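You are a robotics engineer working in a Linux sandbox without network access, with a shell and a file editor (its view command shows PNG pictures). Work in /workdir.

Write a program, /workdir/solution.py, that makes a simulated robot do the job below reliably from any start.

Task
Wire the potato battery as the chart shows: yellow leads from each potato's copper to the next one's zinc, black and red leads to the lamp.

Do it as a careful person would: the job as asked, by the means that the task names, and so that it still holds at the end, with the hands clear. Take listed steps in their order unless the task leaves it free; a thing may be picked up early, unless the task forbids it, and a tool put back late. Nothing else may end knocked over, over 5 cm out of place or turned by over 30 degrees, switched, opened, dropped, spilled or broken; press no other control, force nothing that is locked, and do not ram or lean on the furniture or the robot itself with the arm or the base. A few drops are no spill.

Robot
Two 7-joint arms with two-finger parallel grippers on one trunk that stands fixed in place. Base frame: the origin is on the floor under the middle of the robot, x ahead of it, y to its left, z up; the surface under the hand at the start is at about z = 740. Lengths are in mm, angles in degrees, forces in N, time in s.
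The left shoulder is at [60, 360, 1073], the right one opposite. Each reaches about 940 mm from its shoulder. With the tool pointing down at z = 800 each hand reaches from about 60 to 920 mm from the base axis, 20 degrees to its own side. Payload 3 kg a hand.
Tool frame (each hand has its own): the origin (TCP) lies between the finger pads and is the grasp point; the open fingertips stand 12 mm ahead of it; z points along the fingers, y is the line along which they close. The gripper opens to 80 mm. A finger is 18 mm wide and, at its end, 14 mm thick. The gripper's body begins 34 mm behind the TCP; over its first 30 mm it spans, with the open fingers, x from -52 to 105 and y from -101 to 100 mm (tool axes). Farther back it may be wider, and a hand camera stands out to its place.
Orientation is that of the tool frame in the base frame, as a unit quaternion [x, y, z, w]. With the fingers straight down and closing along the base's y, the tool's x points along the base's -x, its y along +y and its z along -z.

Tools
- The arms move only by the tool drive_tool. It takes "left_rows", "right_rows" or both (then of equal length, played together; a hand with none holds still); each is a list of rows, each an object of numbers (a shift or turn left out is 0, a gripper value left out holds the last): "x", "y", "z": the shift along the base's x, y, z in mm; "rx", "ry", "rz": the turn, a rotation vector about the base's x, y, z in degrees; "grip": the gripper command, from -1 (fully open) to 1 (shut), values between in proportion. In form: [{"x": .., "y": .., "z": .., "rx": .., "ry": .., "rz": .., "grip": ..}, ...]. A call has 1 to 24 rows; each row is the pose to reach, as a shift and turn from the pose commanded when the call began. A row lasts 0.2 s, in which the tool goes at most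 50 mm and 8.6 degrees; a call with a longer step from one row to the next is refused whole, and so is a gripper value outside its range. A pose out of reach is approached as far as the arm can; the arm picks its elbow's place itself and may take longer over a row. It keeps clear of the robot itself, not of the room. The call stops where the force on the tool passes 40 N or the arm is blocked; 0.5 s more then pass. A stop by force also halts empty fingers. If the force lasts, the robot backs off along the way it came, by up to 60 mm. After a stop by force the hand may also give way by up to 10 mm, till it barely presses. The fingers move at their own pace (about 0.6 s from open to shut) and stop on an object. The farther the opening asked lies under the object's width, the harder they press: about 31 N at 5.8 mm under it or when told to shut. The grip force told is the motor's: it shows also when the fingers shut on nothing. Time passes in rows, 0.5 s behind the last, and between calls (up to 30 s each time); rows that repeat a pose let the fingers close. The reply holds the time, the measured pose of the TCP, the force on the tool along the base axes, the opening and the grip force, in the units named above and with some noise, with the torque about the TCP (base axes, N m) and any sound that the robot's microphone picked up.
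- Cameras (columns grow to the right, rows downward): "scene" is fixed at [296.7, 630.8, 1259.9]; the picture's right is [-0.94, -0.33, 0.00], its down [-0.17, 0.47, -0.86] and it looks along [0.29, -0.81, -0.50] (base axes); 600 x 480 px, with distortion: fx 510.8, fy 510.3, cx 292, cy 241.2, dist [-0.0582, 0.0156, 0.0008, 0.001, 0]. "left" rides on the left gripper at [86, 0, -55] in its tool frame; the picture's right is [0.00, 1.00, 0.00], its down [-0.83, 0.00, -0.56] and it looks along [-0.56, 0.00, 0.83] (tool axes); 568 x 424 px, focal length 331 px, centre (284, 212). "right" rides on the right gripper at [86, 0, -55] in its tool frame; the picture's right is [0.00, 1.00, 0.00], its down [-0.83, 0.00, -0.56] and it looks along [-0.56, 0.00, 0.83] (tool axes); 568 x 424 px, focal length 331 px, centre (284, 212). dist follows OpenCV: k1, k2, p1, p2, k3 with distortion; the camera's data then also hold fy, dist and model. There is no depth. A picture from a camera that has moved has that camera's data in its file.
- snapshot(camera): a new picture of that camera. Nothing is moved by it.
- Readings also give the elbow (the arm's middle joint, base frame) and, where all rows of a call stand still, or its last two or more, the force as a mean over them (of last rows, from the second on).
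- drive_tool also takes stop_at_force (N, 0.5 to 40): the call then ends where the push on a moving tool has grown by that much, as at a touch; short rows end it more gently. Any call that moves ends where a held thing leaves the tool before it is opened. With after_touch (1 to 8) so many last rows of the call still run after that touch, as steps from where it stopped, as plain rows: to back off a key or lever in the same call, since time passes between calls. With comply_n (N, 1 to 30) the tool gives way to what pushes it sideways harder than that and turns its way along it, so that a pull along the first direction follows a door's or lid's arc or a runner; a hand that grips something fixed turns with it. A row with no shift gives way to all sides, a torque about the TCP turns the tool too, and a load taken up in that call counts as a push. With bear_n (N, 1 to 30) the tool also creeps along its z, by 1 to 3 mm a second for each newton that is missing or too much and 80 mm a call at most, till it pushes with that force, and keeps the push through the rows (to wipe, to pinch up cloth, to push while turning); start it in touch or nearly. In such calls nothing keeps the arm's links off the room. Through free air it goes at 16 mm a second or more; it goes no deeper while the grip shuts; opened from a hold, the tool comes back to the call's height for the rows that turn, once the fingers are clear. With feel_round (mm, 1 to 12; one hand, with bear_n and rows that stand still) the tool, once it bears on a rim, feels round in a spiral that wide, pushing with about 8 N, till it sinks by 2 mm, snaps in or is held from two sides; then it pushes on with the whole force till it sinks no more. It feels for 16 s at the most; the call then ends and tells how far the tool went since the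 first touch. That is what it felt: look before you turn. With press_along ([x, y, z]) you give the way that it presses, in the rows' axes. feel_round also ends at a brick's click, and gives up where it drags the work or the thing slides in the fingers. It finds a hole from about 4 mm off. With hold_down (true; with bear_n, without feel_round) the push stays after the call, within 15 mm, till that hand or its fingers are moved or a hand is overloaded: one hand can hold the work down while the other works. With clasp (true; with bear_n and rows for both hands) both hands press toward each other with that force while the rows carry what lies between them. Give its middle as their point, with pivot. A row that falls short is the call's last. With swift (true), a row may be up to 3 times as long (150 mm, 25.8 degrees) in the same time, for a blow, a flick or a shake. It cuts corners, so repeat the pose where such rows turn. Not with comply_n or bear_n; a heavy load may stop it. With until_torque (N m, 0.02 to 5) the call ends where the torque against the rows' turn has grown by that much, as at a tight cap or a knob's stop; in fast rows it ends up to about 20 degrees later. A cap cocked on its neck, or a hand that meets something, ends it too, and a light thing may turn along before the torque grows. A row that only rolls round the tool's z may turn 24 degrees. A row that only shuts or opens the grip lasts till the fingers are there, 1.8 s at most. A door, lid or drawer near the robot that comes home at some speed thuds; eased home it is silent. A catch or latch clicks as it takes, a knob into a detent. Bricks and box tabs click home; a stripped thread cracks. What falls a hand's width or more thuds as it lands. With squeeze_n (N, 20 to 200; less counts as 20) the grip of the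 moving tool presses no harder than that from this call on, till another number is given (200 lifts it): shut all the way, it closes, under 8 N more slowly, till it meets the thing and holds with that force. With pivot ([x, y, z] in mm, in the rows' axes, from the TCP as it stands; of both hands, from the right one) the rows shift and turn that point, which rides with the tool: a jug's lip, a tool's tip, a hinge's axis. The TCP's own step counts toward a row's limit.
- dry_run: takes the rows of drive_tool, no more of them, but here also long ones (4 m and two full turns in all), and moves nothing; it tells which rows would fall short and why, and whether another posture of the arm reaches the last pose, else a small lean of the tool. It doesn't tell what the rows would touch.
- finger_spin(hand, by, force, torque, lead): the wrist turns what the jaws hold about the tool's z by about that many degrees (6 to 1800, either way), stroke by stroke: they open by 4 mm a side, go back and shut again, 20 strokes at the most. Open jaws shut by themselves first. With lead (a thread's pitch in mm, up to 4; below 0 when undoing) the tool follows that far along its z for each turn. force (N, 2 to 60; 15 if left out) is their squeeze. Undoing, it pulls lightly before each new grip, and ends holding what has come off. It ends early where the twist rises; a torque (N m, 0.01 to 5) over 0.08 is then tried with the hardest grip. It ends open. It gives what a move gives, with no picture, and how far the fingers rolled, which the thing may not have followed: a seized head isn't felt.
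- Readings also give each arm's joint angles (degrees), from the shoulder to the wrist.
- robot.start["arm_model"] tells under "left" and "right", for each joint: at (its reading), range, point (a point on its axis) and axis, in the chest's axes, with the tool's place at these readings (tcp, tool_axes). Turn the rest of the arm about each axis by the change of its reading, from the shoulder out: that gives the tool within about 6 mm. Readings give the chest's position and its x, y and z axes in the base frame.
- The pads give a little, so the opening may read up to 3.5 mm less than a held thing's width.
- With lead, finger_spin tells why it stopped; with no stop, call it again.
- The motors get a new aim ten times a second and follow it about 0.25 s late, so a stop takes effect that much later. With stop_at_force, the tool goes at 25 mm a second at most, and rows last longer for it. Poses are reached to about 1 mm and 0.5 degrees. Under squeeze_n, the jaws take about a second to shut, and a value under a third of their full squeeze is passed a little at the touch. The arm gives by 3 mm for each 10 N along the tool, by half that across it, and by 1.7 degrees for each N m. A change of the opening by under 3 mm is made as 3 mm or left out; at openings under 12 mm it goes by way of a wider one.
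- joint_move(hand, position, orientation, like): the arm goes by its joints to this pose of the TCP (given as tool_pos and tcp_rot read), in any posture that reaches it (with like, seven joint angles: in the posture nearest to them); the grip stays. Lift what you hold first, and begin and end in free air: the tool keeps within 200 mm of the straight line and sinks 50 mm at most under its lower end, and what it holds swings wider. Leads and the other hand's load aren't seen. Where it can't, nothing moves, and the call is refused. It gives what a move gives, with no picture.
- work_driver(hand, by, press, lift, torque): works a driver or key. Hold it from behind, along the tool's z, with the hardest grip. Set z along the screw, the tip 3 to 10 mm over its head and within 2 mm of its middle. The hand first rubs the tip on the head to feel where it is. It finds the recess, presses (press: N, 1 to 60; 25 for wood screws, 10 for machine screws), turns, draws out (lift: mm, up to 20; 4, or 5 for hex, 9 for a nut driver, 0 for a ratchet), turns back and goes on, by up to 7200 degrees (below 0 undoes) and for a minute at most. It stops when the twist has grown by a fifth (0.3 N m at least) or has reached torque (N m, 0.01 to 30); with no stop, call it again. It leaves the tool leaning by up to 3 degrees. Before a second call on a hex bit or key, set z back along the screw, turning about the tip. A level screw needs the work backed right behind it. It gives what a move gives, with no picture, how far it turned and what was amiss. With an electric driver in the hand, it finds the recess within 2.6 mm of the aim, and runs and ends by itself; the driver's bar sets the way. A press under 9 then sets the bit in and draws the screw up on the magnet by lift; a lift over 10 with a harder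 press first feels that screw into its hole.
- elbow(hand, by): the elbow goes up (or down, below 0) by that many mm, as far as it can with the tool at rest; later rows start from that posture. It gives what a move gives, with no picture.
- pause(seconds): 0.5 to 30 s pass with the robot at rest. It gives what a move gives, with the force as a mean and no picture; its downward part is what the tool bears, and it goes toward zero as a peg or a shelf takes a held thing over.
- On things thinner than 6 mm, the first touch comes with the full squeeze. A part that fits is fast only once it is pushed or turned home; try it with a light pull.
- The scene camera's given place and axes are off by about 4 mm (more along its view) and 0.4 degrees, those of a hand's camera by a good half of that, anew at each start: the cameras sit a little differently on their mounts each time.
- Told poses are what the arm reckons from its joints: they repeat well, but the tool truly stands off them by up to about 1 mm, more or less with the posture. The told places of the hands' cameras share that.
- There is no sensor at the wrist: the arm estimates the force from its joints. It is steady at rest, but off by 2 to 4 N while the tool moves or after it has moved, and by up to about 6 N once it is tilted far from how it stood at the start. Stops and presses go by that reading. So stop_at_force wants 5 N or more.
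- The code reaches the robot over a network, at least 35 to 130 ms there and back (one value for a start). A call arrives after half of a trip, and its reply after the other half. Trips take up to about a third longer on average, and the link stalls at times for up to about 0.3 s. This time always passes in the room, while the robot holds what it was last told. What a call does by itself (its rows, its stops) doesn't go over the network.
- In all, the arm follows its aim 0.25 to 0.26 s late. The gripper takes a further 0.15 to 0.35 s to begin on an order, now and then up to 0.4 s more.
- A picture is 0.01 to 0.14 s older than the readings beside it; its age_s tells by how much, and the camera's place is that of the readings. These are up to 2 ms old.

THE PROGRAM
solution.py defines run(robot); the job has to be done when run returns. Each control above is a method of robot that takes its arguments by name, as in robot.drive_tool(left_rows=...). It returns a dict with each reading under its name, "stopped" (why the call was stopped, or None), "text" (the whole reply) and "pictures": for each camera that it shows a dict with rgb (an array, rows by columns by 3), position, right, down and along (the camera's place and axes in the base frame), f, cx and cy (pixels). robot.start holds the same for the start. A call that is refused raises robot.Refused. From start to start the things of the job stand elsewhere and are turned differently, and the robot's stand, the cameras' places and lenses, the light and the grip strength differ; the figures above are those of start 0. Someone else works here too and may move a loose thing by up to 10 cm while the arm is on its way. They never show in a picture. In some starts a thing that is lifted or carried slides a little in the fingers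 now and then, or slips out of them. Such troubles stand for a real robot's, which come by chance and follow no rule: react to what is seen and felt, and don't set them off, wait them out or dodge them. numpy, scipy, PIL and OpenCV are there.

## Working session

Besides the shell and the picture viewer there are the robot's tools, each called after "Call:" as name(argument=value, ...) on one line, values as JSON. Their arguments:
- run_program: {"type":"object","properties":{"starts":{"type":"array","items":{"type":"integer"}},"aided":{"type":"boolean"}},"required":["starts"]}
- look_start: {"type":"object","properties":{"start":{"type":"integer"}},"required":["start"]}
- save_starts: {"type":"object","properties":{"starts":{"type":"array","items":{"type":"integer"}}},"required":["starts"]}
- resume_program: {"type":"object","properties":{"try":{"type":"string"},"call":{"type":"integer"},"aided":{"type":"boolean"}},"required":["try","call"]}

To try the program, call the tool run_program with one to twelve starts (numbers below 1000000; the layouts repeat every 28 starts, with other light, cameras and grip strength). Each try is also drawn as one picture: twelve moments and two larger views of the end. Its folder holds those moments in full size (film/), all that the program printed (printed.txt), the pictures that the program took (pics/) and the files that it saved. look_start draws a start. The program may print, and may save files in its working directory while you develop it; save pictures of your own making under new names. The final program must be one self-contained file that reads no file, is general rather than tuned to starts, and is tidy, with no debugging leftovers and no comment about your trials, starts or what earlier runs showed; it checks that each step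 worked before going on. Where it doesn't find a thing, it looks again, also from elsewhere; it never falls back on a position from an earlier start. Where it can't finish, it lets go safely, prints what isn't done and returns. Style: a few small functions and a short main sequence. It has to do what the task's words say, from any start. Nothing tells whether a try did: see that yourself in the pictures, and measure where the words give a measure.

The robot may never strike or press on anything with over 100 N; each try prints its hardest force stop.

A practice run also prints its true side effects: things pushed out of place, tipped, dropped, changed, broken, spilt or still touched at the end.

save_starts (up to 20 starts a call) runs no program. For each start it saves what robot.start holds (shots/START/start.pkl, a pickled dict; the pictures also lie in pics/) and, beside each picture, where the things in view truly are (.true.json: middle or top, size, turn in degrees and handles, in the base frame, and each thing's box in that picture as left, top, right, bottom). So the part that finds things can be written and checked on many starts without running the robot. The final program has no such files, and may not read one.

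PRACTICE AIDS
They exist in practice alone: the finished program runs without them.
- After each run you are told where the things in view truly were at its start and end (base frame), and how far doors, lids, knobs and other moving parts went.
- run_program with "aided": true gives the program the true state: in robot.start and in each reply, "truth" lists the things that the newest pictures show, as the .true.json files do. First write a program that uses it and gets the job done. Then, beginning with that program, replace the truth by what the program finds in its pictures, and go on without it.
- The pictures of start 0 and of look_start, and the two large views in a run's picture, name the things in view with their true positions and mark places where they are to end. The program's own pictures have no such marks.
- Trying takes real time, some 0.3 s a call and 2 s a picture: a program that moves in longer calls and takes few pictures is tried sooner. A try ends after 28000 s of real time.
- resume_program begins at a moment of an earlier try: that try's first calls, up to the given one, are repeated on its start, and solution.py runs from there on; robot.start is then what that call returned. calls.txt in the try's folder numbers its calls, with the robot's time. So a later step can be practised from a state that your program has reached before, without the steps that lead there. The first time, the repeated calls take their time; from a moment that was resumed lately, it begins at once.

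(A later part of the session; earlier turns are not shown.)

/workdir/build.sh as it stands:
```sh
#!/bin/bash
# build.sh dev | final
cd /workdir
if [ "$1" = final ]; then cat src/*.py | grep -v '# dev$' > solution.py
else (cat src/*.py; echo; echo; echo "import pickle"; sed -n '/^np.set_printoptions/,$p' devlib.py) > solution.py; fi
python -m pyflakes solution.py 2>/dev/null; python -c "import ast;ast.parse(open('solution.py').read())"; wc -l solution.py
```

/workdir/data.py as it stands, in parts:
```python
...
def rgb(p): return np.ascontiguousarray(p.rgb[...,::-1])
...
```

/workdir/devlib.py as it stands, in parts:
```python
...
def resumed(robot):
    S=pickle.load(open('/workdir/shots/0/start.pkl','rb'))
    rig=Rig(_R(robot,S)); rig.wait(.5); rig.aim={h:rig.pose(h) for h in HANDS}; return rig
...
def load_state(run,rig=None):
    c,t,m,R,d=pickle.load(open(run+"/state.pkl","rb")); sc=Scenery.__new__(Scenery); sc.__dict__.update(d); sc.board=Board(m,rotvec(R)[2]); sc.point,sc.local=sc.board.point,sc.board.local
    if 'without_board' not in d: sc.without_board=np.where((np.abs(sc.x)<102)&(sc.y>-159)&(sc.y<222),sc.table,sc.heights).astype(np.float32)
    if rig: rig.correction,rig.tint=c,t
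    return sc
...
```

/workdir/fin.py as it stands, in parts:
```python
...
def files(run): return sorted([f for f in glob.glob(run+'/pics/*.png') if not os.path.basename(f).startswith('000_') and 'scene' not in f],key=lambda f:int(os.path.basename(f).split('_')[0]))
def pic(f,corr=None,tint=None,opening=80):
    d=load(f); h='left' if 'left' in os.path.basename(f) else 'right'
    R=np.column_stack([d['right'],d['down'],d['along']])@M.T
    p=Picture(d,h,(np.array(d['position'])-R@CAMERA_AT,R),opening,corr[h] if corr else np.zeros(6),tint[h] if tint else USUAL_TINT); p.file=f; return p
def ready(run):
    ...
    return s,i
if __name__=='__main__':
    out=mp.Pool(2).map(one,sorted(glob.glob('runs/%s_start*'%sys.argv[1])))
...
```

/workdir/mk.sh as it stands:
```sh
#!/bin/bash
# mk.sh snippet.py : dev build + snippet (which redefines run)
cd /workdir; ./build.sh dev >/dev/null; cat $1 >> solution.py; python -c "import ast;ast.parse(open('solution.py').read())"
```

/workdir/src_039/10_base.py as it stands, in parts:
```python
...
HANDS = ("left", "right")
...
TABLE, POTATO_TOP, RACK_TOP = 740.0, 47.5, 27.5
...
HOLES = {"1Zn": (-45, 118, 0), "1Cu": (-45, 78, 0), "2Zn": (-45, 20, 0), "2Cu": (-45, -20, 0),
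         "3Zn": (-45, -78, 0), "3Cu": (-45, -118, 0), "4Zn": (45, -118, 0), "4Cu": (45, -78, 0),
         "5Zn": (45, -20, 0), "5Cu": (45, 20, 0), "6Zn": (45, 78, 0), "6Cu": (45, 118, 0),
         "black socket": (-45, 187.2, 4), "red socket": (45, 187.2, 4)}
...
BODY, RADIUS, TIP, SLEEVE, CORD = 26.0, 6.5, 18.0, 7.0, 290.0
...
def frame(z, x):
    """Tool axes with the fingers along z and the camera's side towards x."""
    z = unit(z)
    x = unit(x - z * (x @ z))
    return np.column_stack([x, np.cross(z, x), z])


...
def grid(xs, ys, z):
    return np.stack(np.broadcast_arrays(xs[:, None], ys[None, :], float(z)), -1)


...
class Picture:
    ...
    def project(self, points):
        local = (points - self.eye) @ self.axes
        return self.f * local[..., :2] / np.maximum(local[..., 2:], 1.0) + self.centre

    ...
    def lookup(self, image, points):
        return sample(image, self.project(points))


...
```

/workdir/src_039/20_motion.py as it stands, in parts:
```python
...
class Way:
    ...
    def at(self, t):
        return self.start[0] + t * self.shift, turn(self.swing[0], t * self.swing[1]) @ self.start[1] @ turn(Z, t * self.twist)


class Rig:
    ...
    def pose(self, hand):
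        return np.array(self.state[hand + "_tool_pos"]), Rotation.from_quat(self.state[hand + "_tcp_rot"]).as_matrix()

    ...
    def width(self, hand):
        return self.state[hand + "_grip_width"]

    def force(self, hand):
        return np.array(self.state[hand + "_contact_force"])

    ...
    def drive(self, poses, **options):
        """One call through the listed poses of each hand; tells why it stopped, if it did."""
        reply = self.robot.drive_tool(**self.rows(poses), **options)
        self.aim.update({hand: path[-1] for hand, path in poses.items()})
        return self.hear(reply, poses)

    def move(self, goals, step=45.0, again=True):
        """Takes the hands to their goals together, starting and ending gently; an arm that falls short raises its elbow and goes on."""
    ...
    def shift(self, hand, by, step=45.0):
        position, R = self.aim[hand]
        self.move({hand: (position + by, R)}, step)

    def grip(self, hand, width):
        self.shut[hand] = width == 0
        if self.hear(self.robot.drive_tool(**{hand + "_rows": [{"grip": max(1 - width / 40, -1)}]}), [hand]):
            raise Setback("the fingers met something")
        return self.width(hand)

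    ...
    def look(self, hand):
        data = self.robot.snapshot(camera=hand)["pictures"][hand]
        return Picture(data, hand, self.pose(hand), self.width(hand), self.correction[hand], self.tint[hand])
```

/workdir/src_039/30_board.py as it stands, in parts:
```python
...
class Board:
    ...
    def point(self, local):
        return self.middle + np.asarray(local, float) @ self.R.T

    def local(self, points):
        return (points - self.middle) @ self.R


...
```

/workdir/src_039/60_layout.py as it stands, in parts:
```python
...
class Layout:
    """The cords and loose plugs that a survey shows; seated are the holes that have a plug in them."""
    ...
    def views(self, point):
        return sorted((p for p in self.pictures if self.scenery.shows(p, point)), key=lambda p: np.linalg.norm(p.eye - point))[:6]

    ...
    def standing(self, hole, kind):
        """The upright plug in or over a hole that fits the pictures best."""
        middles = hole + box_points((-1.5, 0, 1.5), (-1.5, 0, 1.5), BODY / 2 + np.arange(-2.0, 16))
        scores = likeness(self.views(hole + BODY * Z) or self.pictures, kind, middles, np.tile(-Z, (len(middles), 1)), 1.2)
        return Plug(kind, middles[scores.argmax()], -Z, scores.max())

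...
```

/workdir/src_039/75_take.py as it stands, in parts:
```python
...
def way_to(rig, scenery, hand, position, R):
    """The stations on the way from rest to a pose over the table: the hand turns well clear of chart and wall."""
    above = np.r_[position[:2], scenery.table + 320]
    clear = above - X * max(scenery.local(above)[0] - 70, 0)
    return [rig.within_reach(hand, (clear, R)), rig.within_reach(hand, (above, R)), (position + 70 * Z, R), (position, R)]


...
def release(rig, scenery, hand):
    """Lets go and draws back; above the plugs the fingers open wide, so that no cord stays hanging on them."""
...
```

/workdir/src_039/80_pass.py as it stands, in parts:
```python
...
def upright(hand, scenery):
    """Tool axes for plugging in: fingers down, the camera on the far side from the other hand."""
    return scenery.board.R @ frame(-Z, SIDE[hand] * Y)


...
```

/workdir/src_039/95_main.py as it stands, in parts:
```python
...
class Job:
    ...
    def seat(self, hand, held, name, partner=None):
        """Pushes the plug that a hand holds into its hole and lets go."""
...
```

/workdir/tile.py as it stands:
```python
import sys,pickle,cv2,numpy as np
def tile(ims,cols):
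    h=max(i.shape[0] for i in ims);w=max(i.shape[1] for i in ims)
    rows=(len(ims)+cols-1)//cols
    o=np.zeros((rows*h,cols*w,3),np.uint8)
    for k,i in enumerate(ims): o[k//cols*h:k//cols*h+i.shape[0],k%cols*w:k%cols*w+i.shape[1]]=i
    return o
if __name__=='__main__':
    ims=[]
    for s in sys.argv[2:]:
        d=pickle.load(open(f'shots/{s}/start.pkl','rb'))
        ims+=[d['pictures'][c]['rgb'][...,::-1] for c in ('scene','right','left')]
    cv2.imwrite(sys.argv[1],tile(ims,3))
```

View /workdir/view/a.png

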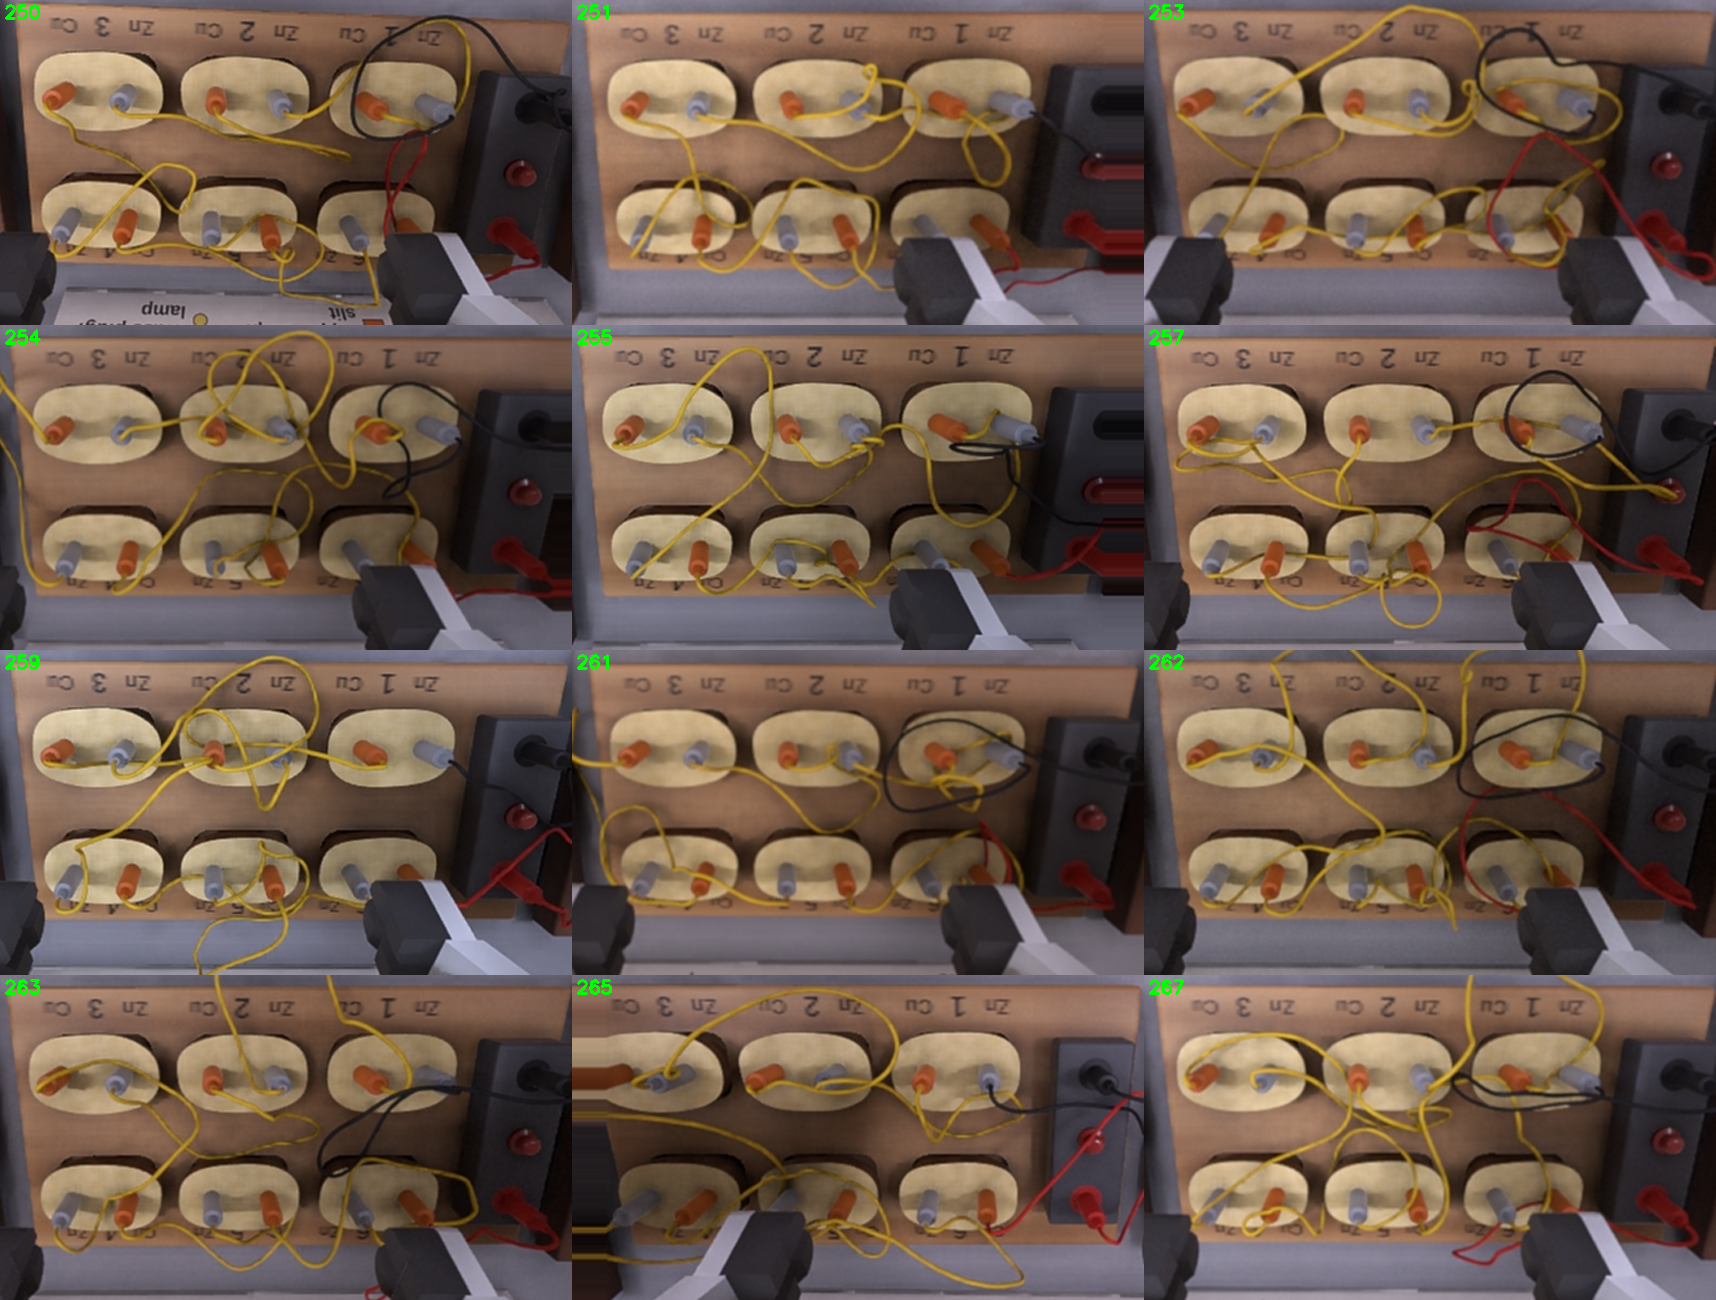

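```bash
cd /workdir && cat > t85.py <<'E'
import re,glob,numpy as np,collections
np.set_printoptions(precision=1,suppress=True,linewidth=170)
rows=[]
for r in sorted(glob.glob('runs/03[68]_start*')):
    N=open(r+'/notes.txt').read().split('\n'); st=collections.defaultdict(list); seat={}; push=[]
    for l in N:
        w=l.replace('[',' ').replace(']',' ').split()
        if len(w)<3: continue
        if w[2]=='hold': hz=float(w[8]); push=[]
        if w[2]=='probe': pf=float(w[-1])
        if w[2]=='push': push.append((w[3]=='True',float(w[4]),float(w[7])))
        if w[2]=='eased': ez=(float(w[3]),float(w[6]))
        if w[2]=='SEATED' and len(push)==1 and push[0][0]: seat[w[3]]=(push[0][1]-hz-800.5,push[0][2],ez[0],ez[1],pf)
        if w[2]=='stands' and w[4]!='socket' and float(w[4])>.6: st[w[3]].append(float(w[5]))
    for n,v in seat.items():
        if st[n]: rows.append((r[5:],n,np.median(st[n]),*v))
for k in ('Cu','Zn'):
    A=np.array([x[2:] for x in rows if x[1][1:]==k]); print(k,len(A))
    for lo,hi in ((-3,-.4),(-.4,.6),(.6,1.6),(1.6,2.6),(2.6,9)):
        m=(A[:,0]>lo)&(A[:,0]<=hi)
        if m.any(): print('  proud',lo,hi,m.sum(),'z resid, F at snap, eased dz, F eased, probe F',A[m,1:].mean(0),'sd',A[m,1:].std(0))
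for x in rows:
    if x[2]>=2: print(x[0],x[1],np.array(x[2:]))
E
python t85.py
```

```text
Cu 125
  proud -3 -0.4 53 z resid, F at snap, eased dz, F eased, probe F [ 0.1 13.3 -0.2  4.9  4.9] sd [0.5 3.1 0.3 1.9 2.3]
  proud -0.4 0.6 57 z resid, F at snap, eased dz, F eased, probe F [ 0.5 13.2 -0.2  4.4  4.9] sd [0.8 4.2 0.3 2.1 2.1]
  proud 0.6 1.6 9 z resid, F at snap, eased dz, F eased, probe F [ 0.9 17.3  0.1  5.3  3.6] sd [0.7 6.2 0.4 1.4 0.9]
  proud 1.6 2.6 5 z resid, F at snap, eased dz, F eased, probe F [ 0.4 18.3  0.   3.8  6.5] sd [1.2 4.7 0.1 1.4 2.1]
  proud 2.6 9 1 z resid, F at snap, eased dz, F eased, probe F [ 1.  10.3 -0.5  0.7  1.7] sd [0. 0. 0. 0. 0.]
Zn 103
  proud -3 -0.4 64 z resid, F at snap, eased dz, F eased, probe F [ 0.2 14.4 -0.   5.   4.6] sd [0.6 3.6 0.1 2.2 1.8]
  proud -0.4 0.6 35 z resid, F at snap, eased dz, F eased, probe F [ 0.5 14.  -0.   4.7  4.8] sd [0.8 2.8 0.1 1.7 1.7]
  proud 0.6 1.6 3 z resid, F at snap, eased dz, F eased, probe F [ 1.  19.6 -0.1  4.2  5.2] sd [0.5 2.5 0.  0.8 1.1]
  proud 1.6 2.6 1 z resid, F at snap, eased dz, F eased, probe F [ 1.1 11.2  0.   5.4  4.4] sd [0. 0. 0. 0. 0.]
036_start201 2Cu [ 2.   0.9 26.3  0.   6.2  4.8]
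036_start201 4Cu [ 2.  -1.9 19.2  0.   3.4 10. ]
036_start215 1Zn [ 2.   1.1 11.2  0.   5.4  4.4]
038_start214 4Cu [ 2.   0.4 19.1  0.   3.4  7.7]
038_start214 6Cu [ 3.5  1.  10.3 -0.5  0.7  1.7]
038_start221 3Cu [ 2.   1.8 13.5  0.   4.4  4.7]
038_start222 4Cu [ 2.   0.8 13.5  0.2  1.8  5.1]
```

```bash
cd /workdir && awk '$2>2625 && $2<2650' runs/039_start254/calls.txt; echo; awk '$2>405 && $2<430' runs/039_start265/calls.txt; echo;  awk '$2>565 && $2<583' runs/039_start257/calls.txt; echo; tail -2 runs/039_start265/calls.txt
```

```text
1783 2631.7 s dry_run
1784 2631.7 s dry_run
1785 2633.3 s drive_tool
1786 2636.6 s drive_tool
1787 2637.3 s drive_tool
1788 2639.3 s drive_tool
1789 2639.3 s snapshot
1790 2642.4 s drive_tool
1791 2644.8 s drive_tool
1792 2645.9 s drive_tool
1793 2647.0 s drive_tool
1794 2647.8 s drive_tool
1795 2648.6 s drive_tool
1796 2649.3 s drive_tool

316 412.4 s dry_run
317 414.0 s drive_tool
318 417.3 s drive_tool
319 418.1 s drive_tool
320 419.9 s drive_tool
321 420.0 s snapshot
322 423.1 s drive_tool
323 425.5 s drive_tool
324 426.5 s drive_tool
325 427.3 s drive_tool
326 428.1 s drive_tool
327 428.9 s drive_tool
328 429.7 s drive_tool

396 565.9 s drive_tool
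397 569.7 s drive_tool
398 571.2 s drive_tool
399 573.1 s drive_tool
400 573.2 s snapshot
401 576.3 s drive_tool
402 578.7 s drive_tool
403 579.9 s drive_tool
404 581.0 s drive_tool
405 581.8 s drive_tool
406 582.6 s drive_tool

2047 2840.6 s joint_move
2048 2841.5 s joint_move
```

```bash
cd /workdir && cat > sn3.py <<'E'


def run(robot):
    rig = resumed(robot); h = min(HANDS, key=lambda h: rig.pose(h)[0][2])
    print(h, rig.pose(h)[0], rig.pose(h)[1][:, 2], rig.pose(h)[1][:, 1], rig.width(h), rig.force(h))
    rig.look(h)
    o = robot.drive_tool(**{h + '_rows': [{'grip': 1}]})
    print(o['stopped'], o[h + '_tool_pos'], o[h + '_grip_width'], o[h + '_contact_force'], o['t'])
    rig.look(h)
E
./mk.sh sn3.py; python - <<'E'
import cv2,numpy as np,glob
from tile import tile
ims=[]
for r,n in (('254',1789),('265',321),('257',400)):
    f=[x for x in glob.glob('runs/039_start%s/pics/*.png'%r)]
    f=min(f,key=lambda x:abs(int(x.split('/')[-1].split('_')[0])-n-1)); print(f); ims.append(cv2.imread(f))
cv2.imwrite('view/a.png',tile(ims,3))
E
```

```text
runs/039_start254/pics/1786_left.png
runs/039_start265/pics/322_right.png
runs/039_start257/pics/402_left.png
```

View /workdir/view/a.png

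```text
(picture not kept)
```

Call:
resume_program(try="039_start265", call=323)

```text
start 265: the program ran to its end; ended at 428 s after 4 calls; force stops 1, the hardest at 44 N; side effects: pb board is still touched; picture: runs/040_start265/film.png
truly, at the start (base frame, mm): black lead middle [363.0, 64.0, 743.0]; black lamp plug middle [378.0, -1.0, 747.0], turned -99.0 degrees; zinc nail plug middle [381.0, 73.0, 748.0], turned 116.0 degrees; red lead middle [425.0, 62.0, 754.0]; red lamp plug middle [390.0, 148.0, 747.0], turned 149.0 degrees; copper strip plug middle [375.0, -50.0, 746.0], turned 152.0 degrees; yellow lead middle [470.0, -83.0, 775.0]; copper strip plug middle [408.0, 32.0, 747.0], turned -170.0 degrees; zinc nail plug middle [426.0, -90.0, 746.0], turned 169.0 degrees; yellow lead middle [394.0, -360.0, 761.0]; copper strip plug middle [412.0, -271.0, 746.0], turned -157.0 degrees; zinc nail plug middle [413.0, -353.0, 746.0], turned 81.0 degrees; yellow lead middle [645.0, -324.0, 762.0]; copper strip plug middle [530.0, -356.0, 746.0], turned -117.0 degrees; zinc nail plug middle [677.0, -292.0, 746.0], turned -15.0 degrees; yellow lead middle [410.0, -334.0, 754.0]
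truly, at the end (base frame, mm): black lead middle [363.0, 64.0, 743.0]; black lamp plug middle [378.0, -1.0, 747.0], turned -99.0 degrees; zinc nail plug middle [381.0, 73.0, 748.0], turned 116.0 degrees; red lead middle [425.0, 62.0, 754.0]; red lamp plug middle [390.0, 148.0, 747.0], turned 149.0 degrees; copper strip plug middle [375.0, -50.0, 747.0], turned -23.0 degrees; yellow lead middle [469.0, -84.0, 773.0]; copper strip plug middle [408.0, 31.0, 747.0], turned -153.0 degrees; zinc nail plug middle [426.0, -90.0, 747.0], turned 169.0 degrees; yellow lead middle [393.0, -360.0, 761.0]; copper strip plug middle [412.0, -271.0, 747.0], turned -158.0 degrees; zinc nail plug middle [413.0, -352.0, 747.0], turned 81.0 degrees; yellow lead middle [510.0, -78.0, 810.0]; zinc nail plug middle [510.0, -152.0, 795.0], turned 172.0 degrees; yellow lead middle [410.0, -334.0, 754.0]; copper strip plug middle [397.0, -476.0, 747.0], turned -102.0 degrees
right [453.8 -17.6 779.4] [ 0.01  0.   -1.  ] [0.37 0.93 0.  ] 13.5 [-4.8 -3.6 16.2]
stopped in row 1 (right hand): the force on the tool passed its limit at 44 N (the readings are from after the stop); the commanded pose is now the measured one [455.0, -17.6, 779.4] 6.6 [-1.6, -0.9, 2.4] 427.7
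```

```bash
cd /workdir && cat > sn3.py <<'E'


def run(robot):
    rig = resumed(robot); h = min(HANDS, key=lambda h: rig.pose(h)[0][2])
    sc = load_state('/workdir/runs/039_start265', rig)
    print(h, sc.local(rig.pose(h)[0]), sc.table)
    rig.look(h)
    rig.shift(h, 60 * Z, 10); rig.look(h)
    rig.grip(h, 0)
    for x, y, z0 in ((-92, 200, 32), (-92, 120, 32), (-90, -45, 32), (-130, -120, 10)):
        R = sc.board.R @ frame(-Z, -X)
        rig.move({h: (sc.point([x, y, 110 - POTATO_TOP]), R)}, 20)
        rig.move({h: (sc.point([x, y, z0 + 12 + 3 - POTATO_TOP]), R)}, 10); rig.look(h)
        f0 = rig.force(h); s = []
        for k in range(12):
            rig.shift(h, -2 * Z, 1)
            s.append('%.1f:%.0f' % (rig.pose(h)[0][2] - 12 - sc.table, (rig.force(h) - f0)[2]))
            if (rig.force(h) - f0)[2] > 9 or rig.state['stopped']: break
        print(x, y, ' '.join(s))
        rig.shift(h, 70 * Z, 10)
E
./mk.sh sn3.py
```

```text
(no output)
```

Call:
resume_program(try="039_start265", call=323)

```text
start 265: the program ran to its end; ended at 482 s after 43 calls; force stops 0; side effects: none; picture: runs/041_start265/film.png
truly, at the start (base frame, mm): black lead middle [363.0, 64.0, 743.0]; black lamp plug middle [378.0, -1.0, 747.0], turned -99.0 degrees; zinc nail plug middle [381.0, 73.0, 748.0], turned 116.0 degrees; red lead middle [425.0, 62.0, 754.0]; red lamp plug middle [390.0, 148.0, 747.0], turned 149.0 degrees; copper strip plug middle [375.0, -50.0, 746.0], turned 152.0 degrees; yellow lead middle [470.0, -83.0, 775.0]; copper strip plug middle [408.0, 32.0, 747.0], turned -170.0 degrees; zinc nail plug middle [426.0, -90.0, 746.0], turned 169.0 degrees; yellow lead middle [394.0, -360.0, 761.0]; copper strip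 plug middle [412.0, -271.0, 746.0], turned -157.0 degrees; zinc nail plug middle [413.0, -353.0, 746.0], turned 81.0 degrees; yellow lead middle [645.0, -324.0, 762.0]; copper strip plug middle [530.0, -356.0, 746.0], turned -117.0 degrees; zinc nail plug middle [677.0, -292.0, 746.0], turned -15.0 degrees; yellow lead middle [410.0, -334.0, 754.0]
truly, at the end (base frame, mm): black lead middle [363.0, 64.0, 743.0]; black lamp plug middle [378.0, -1.0, 747.0], turned -99.0 degrees; zinc nail plug middle [381.0, 73.0, 748.0], turned 116.0 degrees; red lead middle [425.0, 62.0, 754.0]; red lamp plug middle [390.0, 148.0, 747.0], turned 149.0 degrees; copper strip plug middle [375.0, -50.0, 746.0], turned 152.0 degrees; yellow lead middle [469.0, -84.0, 773.0]; copper strip plug middle [408.0, 32.0, 747.0], turned -170.0 degrees; zinc nail plug middle [426.0, -90.0, 747.0], turned 169.0 degrees; yellow lead middle [393.0, -360.0, 761.0]; copper strip plug middle [411.0, -271.0, 746.0], turned -158.0 degrees; zinc nail plug middle [413.0, -352.0, 747.0], turned 81.0 degrees; yellow lead middle [510.0, -78.0, 810.0]; copper strip plug middle [510.0, -93.0, 796.0], turned 91.0 degrees; zinc nail plug middle [510.0, -152.0, 795.0], turned 172.0 degrees; yellow lead middle [410.0, -334.0, 754.0]
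right [-99.91 153.46  -8.1 ] 740.0019330296855
-92 200 33.1:0 30.9:0 28.6:0 27.5:0 27.4:5 27.4:9
-92 120 32.9:-0 30.7:-0 29.3:-0 27.3:1 27.3:4 27.3:10
-90 -45 33.2:0 31.3:-0 29.0:0 27.2:2 27.2:6 27.2:11
-130 -120 13.0:6 13.0:12
```

```bash
cd /workdir; cat > sn3.py <<'E'


def run(robot):
    rig = resumed(robot); h = 'left'
    sc = load_state('/workdir/runs/039_start265', rig)
    hole = sc.board.point(HOLES['1Cu'])
    rig.grip(h, 22)
    for station in way_to(rig, sc, h, hole + (BODY + 26) * Z, upright(h, sc)):
        rig.move({h: station})
    rig.look(h)
    rig.grip(h, 8); rig.shift(h, -8 * Z, 3); f0 = rig.force(h); s = []
    for k in range(20):
        position, R = rig.aim[h]
        rig.drive({h: [(position - Z, R)] * 2})
        s.append('%.1f:%.0f%s' % (rig.pose(h)[0][2] - hole[2] - BODY - 12, (rig.force(h) - f0)[2], ''.join(l for l in rig.state['text'].split('\n') if 'heard' in l)))
        if (rig.force(h) - f0)[2] > 26 or rig.state['stopped']: break
    print(' '.join(s))
    rig.shift(h, 8 * Z, 3)
    release(rig, sc, h); rig.look(h)
E
./mk.sh sn3.py
```

```text
(no output)
```

Call:
resume_program(try="039_start265", call=2048)

```text
start 265: the program crashed; ended at 2878 s after 32 calls; force stops 1, the hardest at 68 N; side effects: pb lead yellow21 a is still touched; pb lead yellow21 is still touched; picture: runs/042_start265/film.png
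truly, at the start (base frame, mm): black lead middle [363.0, 64.0, 743.0]; black lamp plug middle [378.0, -1.0, 747.0], turned -99.0 degrees; zinc nail plug middle [381.0, 73.0, 748.0], turned 116.0 degrees; red lead middle [425.0, 62.0, 754.0]; red lamp plug middle [390.0, 148.0, 747.0], turned 149.0 degrees; copper strip plug middle [375.0, -50.0, 746.0], turned 152.0 degrees; yellow lead middle [470.0, -83.0, 775.0]; copper strip plug middle [408.0, 32.0, 747.0], turned -170.0 degrees; zinc nail plug middle [426.0, -90.0, 746.0], turned 169.0 degrees; yellow lead middle [394.0, -360.0, 761.0]; copper strip plug middle [412.0, -271.0, 746.0], turned -157.0 degrees; zinc nail plug middle [413.0, -353.0, 746.0], turned 81.0 degrees; yellow lead middle [645.0, -324.0, 762.0]; copper strip plug middle [530.0, -356.0, 746.0], turned -117.0 degrees; zinc nail plug middle [677.0, -292.0, 746.0], turned -15.0 degrees; yellow lead middle [410.0, -334.0, 754.0]
truly, at the end (base frame, mm): black lead middle [534.0, 30.0, 812.0]; black lamp plug middle [510.0, 15.0, 799.0], turned -84.0 degrees; zinc nail plug middle [510.0, -54.0, 795.0], turned 118.0 degrees; red lead middle [569.0, 22.0, 811.0]; red lamp plug middle [600.0, 15.0, 799.0], turned -44.0 degrees; copper strip plug middle [600.0, -54.0, 795.0], turned 89.0 degrees; yellow lead middle [615.0, -85.0, 823.0]; copper strip plug middle [600.0, -152.0, 795.0], turned -90.0 degrees; zinc nail plug middle [600.0, -94.0, 795.0], turned -2.0 degrees; yellow lead middle [605.0, -177.0, 803.0]; copper strip plug middle [600.0, -250.0, 795.0], turned 87.0 degrees; zinc nail plug middle [600.0, -192.0, 795.0], turned 55.0 degrees; yellow lead middle [532.0, -87.0, 796.0]; copper strip plug middle [510.0, -94.0, 795.0],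 turned 92.0 degrees; zinc nail plug middle [510.0, -152.0, 795.0], turned 175.0 degrees; yellow lead middle [577.0, -240.0, 815.0]
7.3:-1 6.2:-0 5.5:0 5.0:0 4.5:1 3.9:1 3.5:2 3.3:5 3.0:6 1.4:6 1.1:6 0.4:9 0.4:8 0.2:11 0.2:13 0.1:15 0.1:17 -0.0:20 -0.0:22 -0.0:24
Traceback (most recent call last):
  File "solution.py", line 2150, in run
    rig.shift(h, 8 * Z, 3)
    ~~~~~~~~~^^^^^^^^^^^^^
  File "solution.py", line 344, in shift
    self.move({hand: (position + by, R)}, step)
    ~~~~~~~~~^^^^^^^^^^^^^^^^^^^^^^^^^^^^^^^^^^
  File "solution.py", line 320, in move
    return self.move(goals, step, again=False)
           ~~~~~~~~~^^^^^^^^^^^^^^^^^^^^^^^^^^
  File "solution.py", line 317, in move
    raise Setback(f"a move fell short ({stopped or 'out of reach'})")
<run_path>.Setback: a move fell short (out of reach)
```

```bash
cd /workdir && cat > vt.py <<'E'
from fin import *
# vt.py run cols scale t0-t1 ... : pictures of a final run by robot time
def timed(run):
    T=[float(l.split()[1]) for l in open(run+'/calls.txt') if 'snapshot' in l]; F=files(run); assert len(T)==len(F),(len(T),len(F)); return list(zip(T,F))
if __name__=='__main__':
    ims=[]
    for t,f in timed('runs/'+sys.argv[1]):
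        if any(float(a.split('-')[0])<=t<=float(a.split('-')[1]) for a in sys.argv[4:]):
            i=cv2.resize(cv2.imread(f),None,fx=float(sys.argv[3]),fy=float(sys.argv[3]),interpolation=cv2.INTER_AREA); cv2.putText(i,'%.0f %s'%(t,os.path.basename(f)),(4,14),0,.45,(0,255,0),1); ims.append(i)
    print(len(ims)); cv2.imwrite('view/a.png',tile(ims,int(sys.argv[2])))
E
cat > t86.py <<'E'
from vt import *
run='runs/039_start259'; sc,c,t=ready(run); TF=timed(run)
print([round(a) for a,f in TF if 500<a<1000])
ims=[]
for tend in (714,805,894,985):
    P=[pic(f,c,t) for a,f in TF if a<tend][-21:]; L=Layout.__new__(Layout); L.pictures,L.scenery=P,sc
    print(tend,[(n,round(float(p.score),2),round(p.at(13.)[2]-sc.board.point(HOLES[n])[2])) for k,n in (('copper','1Cu'),('zinc','2Zn'),('copper','2Cu'),('zinc','3Zn')) for p in [L.standing(sc.board.point(HOLES[n]),k)]])
    h=sc.board.point([-45,0,10])
    for p in L.views(h)[:3]:
        ims.append(cv2.resize(cv2.getRectSubPix(rgb(p),(240,130),tuple(map(float,p.project(h)))),None,fx=2.2,fy=2.2,interpolation=cv2.INTER_CUBIC))
cv2.imwrite('view/a.png',tile(ims,3))
E
python t86.py
```

```text
[511, 513, 514, 516, 517, 519, 535, 535, 536, 537, 538, 539, 543, 544, 583, 584, 585, 603, 603, 644, 644, 646, 646, 648, 648, 649, 652, 654, 654, 656, 656, 657, 657, 659, 659, 661, 662, 663, 663, 665, 732, 732, 734, 734, 736, 736, 738, 740, 743, 743, 744, 744, 746, 746, 748, 748, 750, 750, 752, 752, 754, 821, 821, 824, 824, 826, 826, 828, 830, 832, 832, 834, 834, 836, 836, 838, 838, 841, 841, 842, 843, 845, 911, 911, 912, 913, 914, 914, 916, 917, 919, 919, 921, 921, 923, 923, 925, 925, 927, 928, 929, 929, 932, 996, 996, 998, 998, 1000, 1000]
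714 [('1Cu', 1.01, -1), ('2Zn', 0.61, -1), ('2Cu', 0.77, 11), ('3Zn', 0.63, -1)]
805 [('1Cu', 0.97, -1), ('2Zn', 0.53, -1), ('2Cu', 0.86, 8), ('3Zn', 0.64, 0)]
894 [('1Cu', 1.01, -1), ('2Zn', 0.53, -1), ('2Cu', 0.96, 6), ('3Zn', 0.61, -1)]
985 [('1Cu', 0.97, 0), ('2Zn', 0.48, 0), ('2Cu', 0.94, 1), ('3Zn', 0.62, -1)]
```

View /workdir/view/a.png

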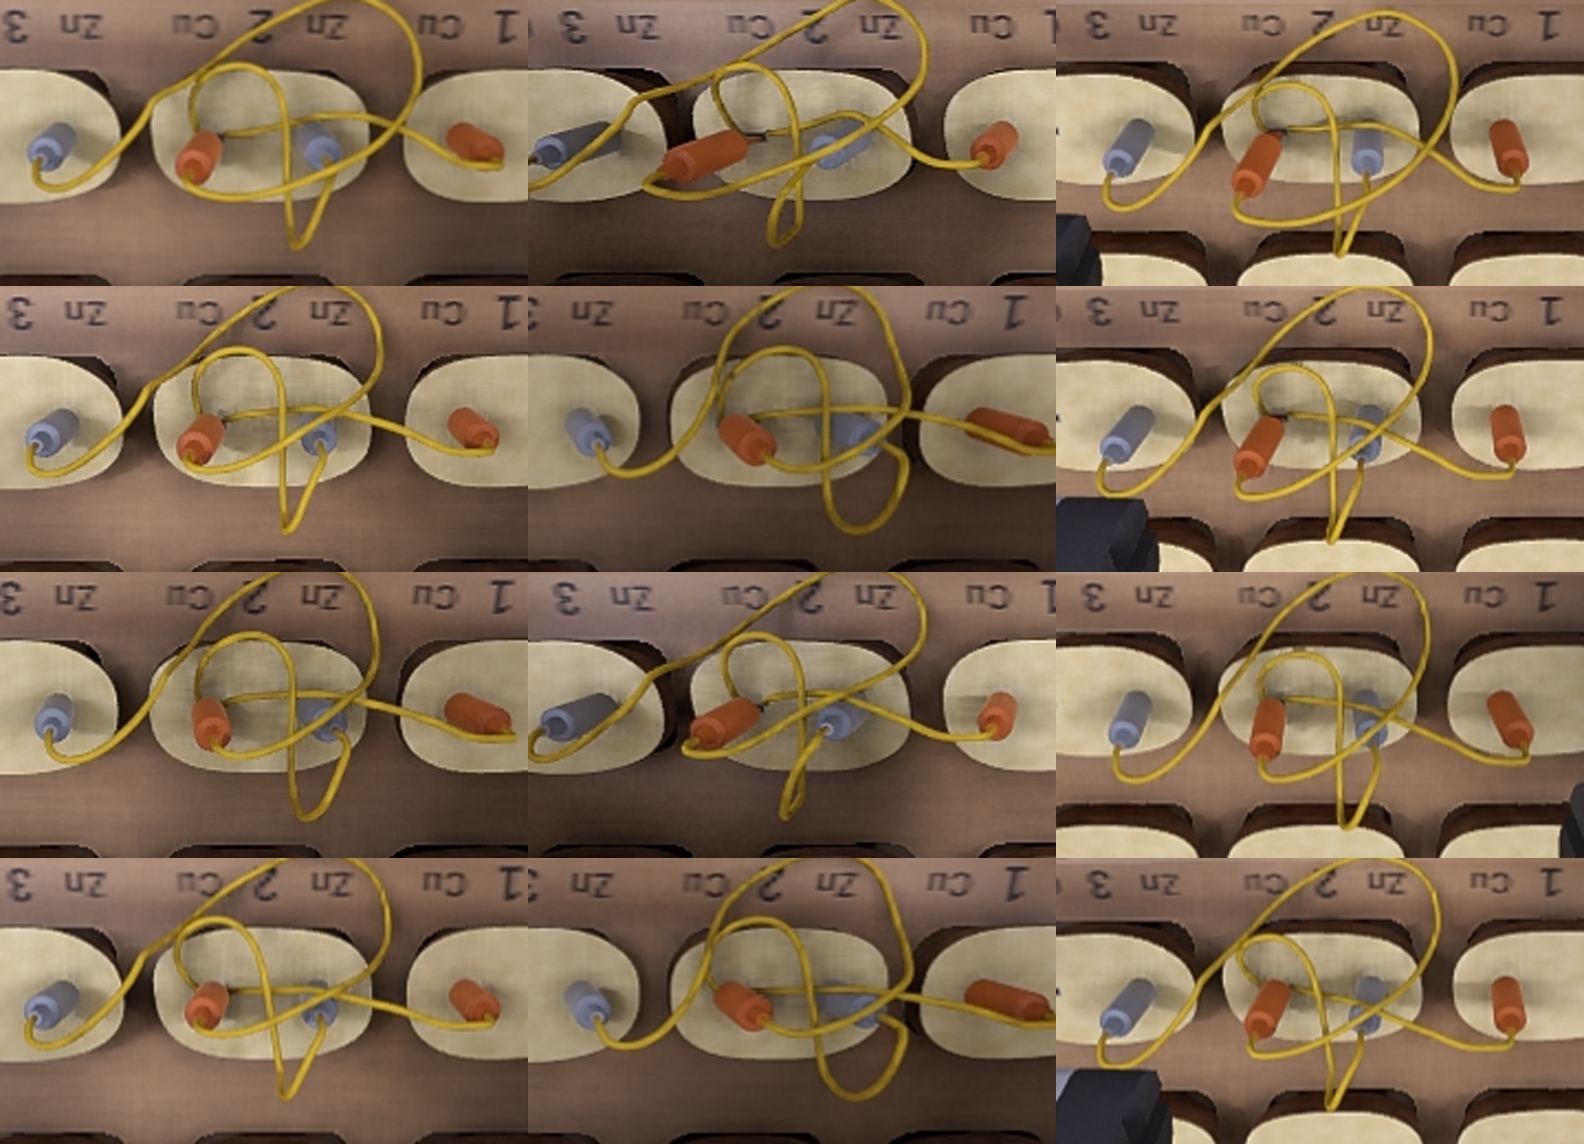

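```bash
cd /workdir && cat > t87.py <<'E'
from fin import *
ims=[]
for run in ('runs/039_start265','runs/039_start262','runs/039_start250'):
    sc,c,t=ready(run); P=[pic(f,c,t) for f in files(run)[2:33]]
    res=[]
    for z in np.arange(18,34,1.5):
        pts=sc.board.point(grid(np.arange(-97,-78,.5),np.arange(-130,130,.5),z-POTATO_TOP)); V=[]
        for p in P:
            if p.lookup(p.clear,pts).mean()>.99 and sc.board.local(p.eye)[0]<-60:
                v=p.lookup(p.light,pts); v=v-cv2.GaussianBlur(v,(0,0),8); V.append(v/v.std())
        res.append('%.1f:%.2f'%(z,np.mean(V,0).std()))
    print(run,len(V),*res)
    xs,ys=np.arange(-130,130,.5),np.arange(-190,250,.5); pts=sc.board.point(grid(xs,ys,27.5-POTATO_TOP))
    S=np.array([np.where((p.lookup(p.clear,pts)>.99)[...,None],p.lookup(p.rgb.astype(np.float32)*np.exp(-p.tint[1]).astype(np.float32),pts),np.nan) for p in P])
    m=np.nan_to_num(np.nanmedian(S,0)).clip(0,255).astype(np.uint8)[...,::-1].copy()
    cv2.rectangle(m,(int((-158+190)*2),int((-101+130)*2)),(int((221+190)*2),int((101+130)*2)),(0,255,0),1); ims.append(m)
cv2.imwrite('view/a.png',tile(ims[:2],2))
E
python t87.py 2>&1 | grep -v -i warn
```

```text
runs/039_start265 3 18.0:0.59 19.5:0.59 21.0:0.63 22.5:0.71 24.0:0.82 25.5:0.91 27.0:0.95 28.5:0.91 30.0:0.83 31.5:0.73 33.0:0.66
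runs/039_start262 3 18.0:0.55 19.5:0.56 21.0:0.60 22.5:0.66 24.0:0.75 25.5:0.82 27.0:0.86 28.5:0.84 30.0:0.90 31.5:0.81 33.0:0.71
runs/039_start250 3 18.0:0.52 19.5:0.53 21.0:0.56 22.5:0.62 24.0:0.72 25.5:0.82 27.0:0.87 28.5:0.85 30.0:0.77 31.5:0.67 33.0:0.64
```

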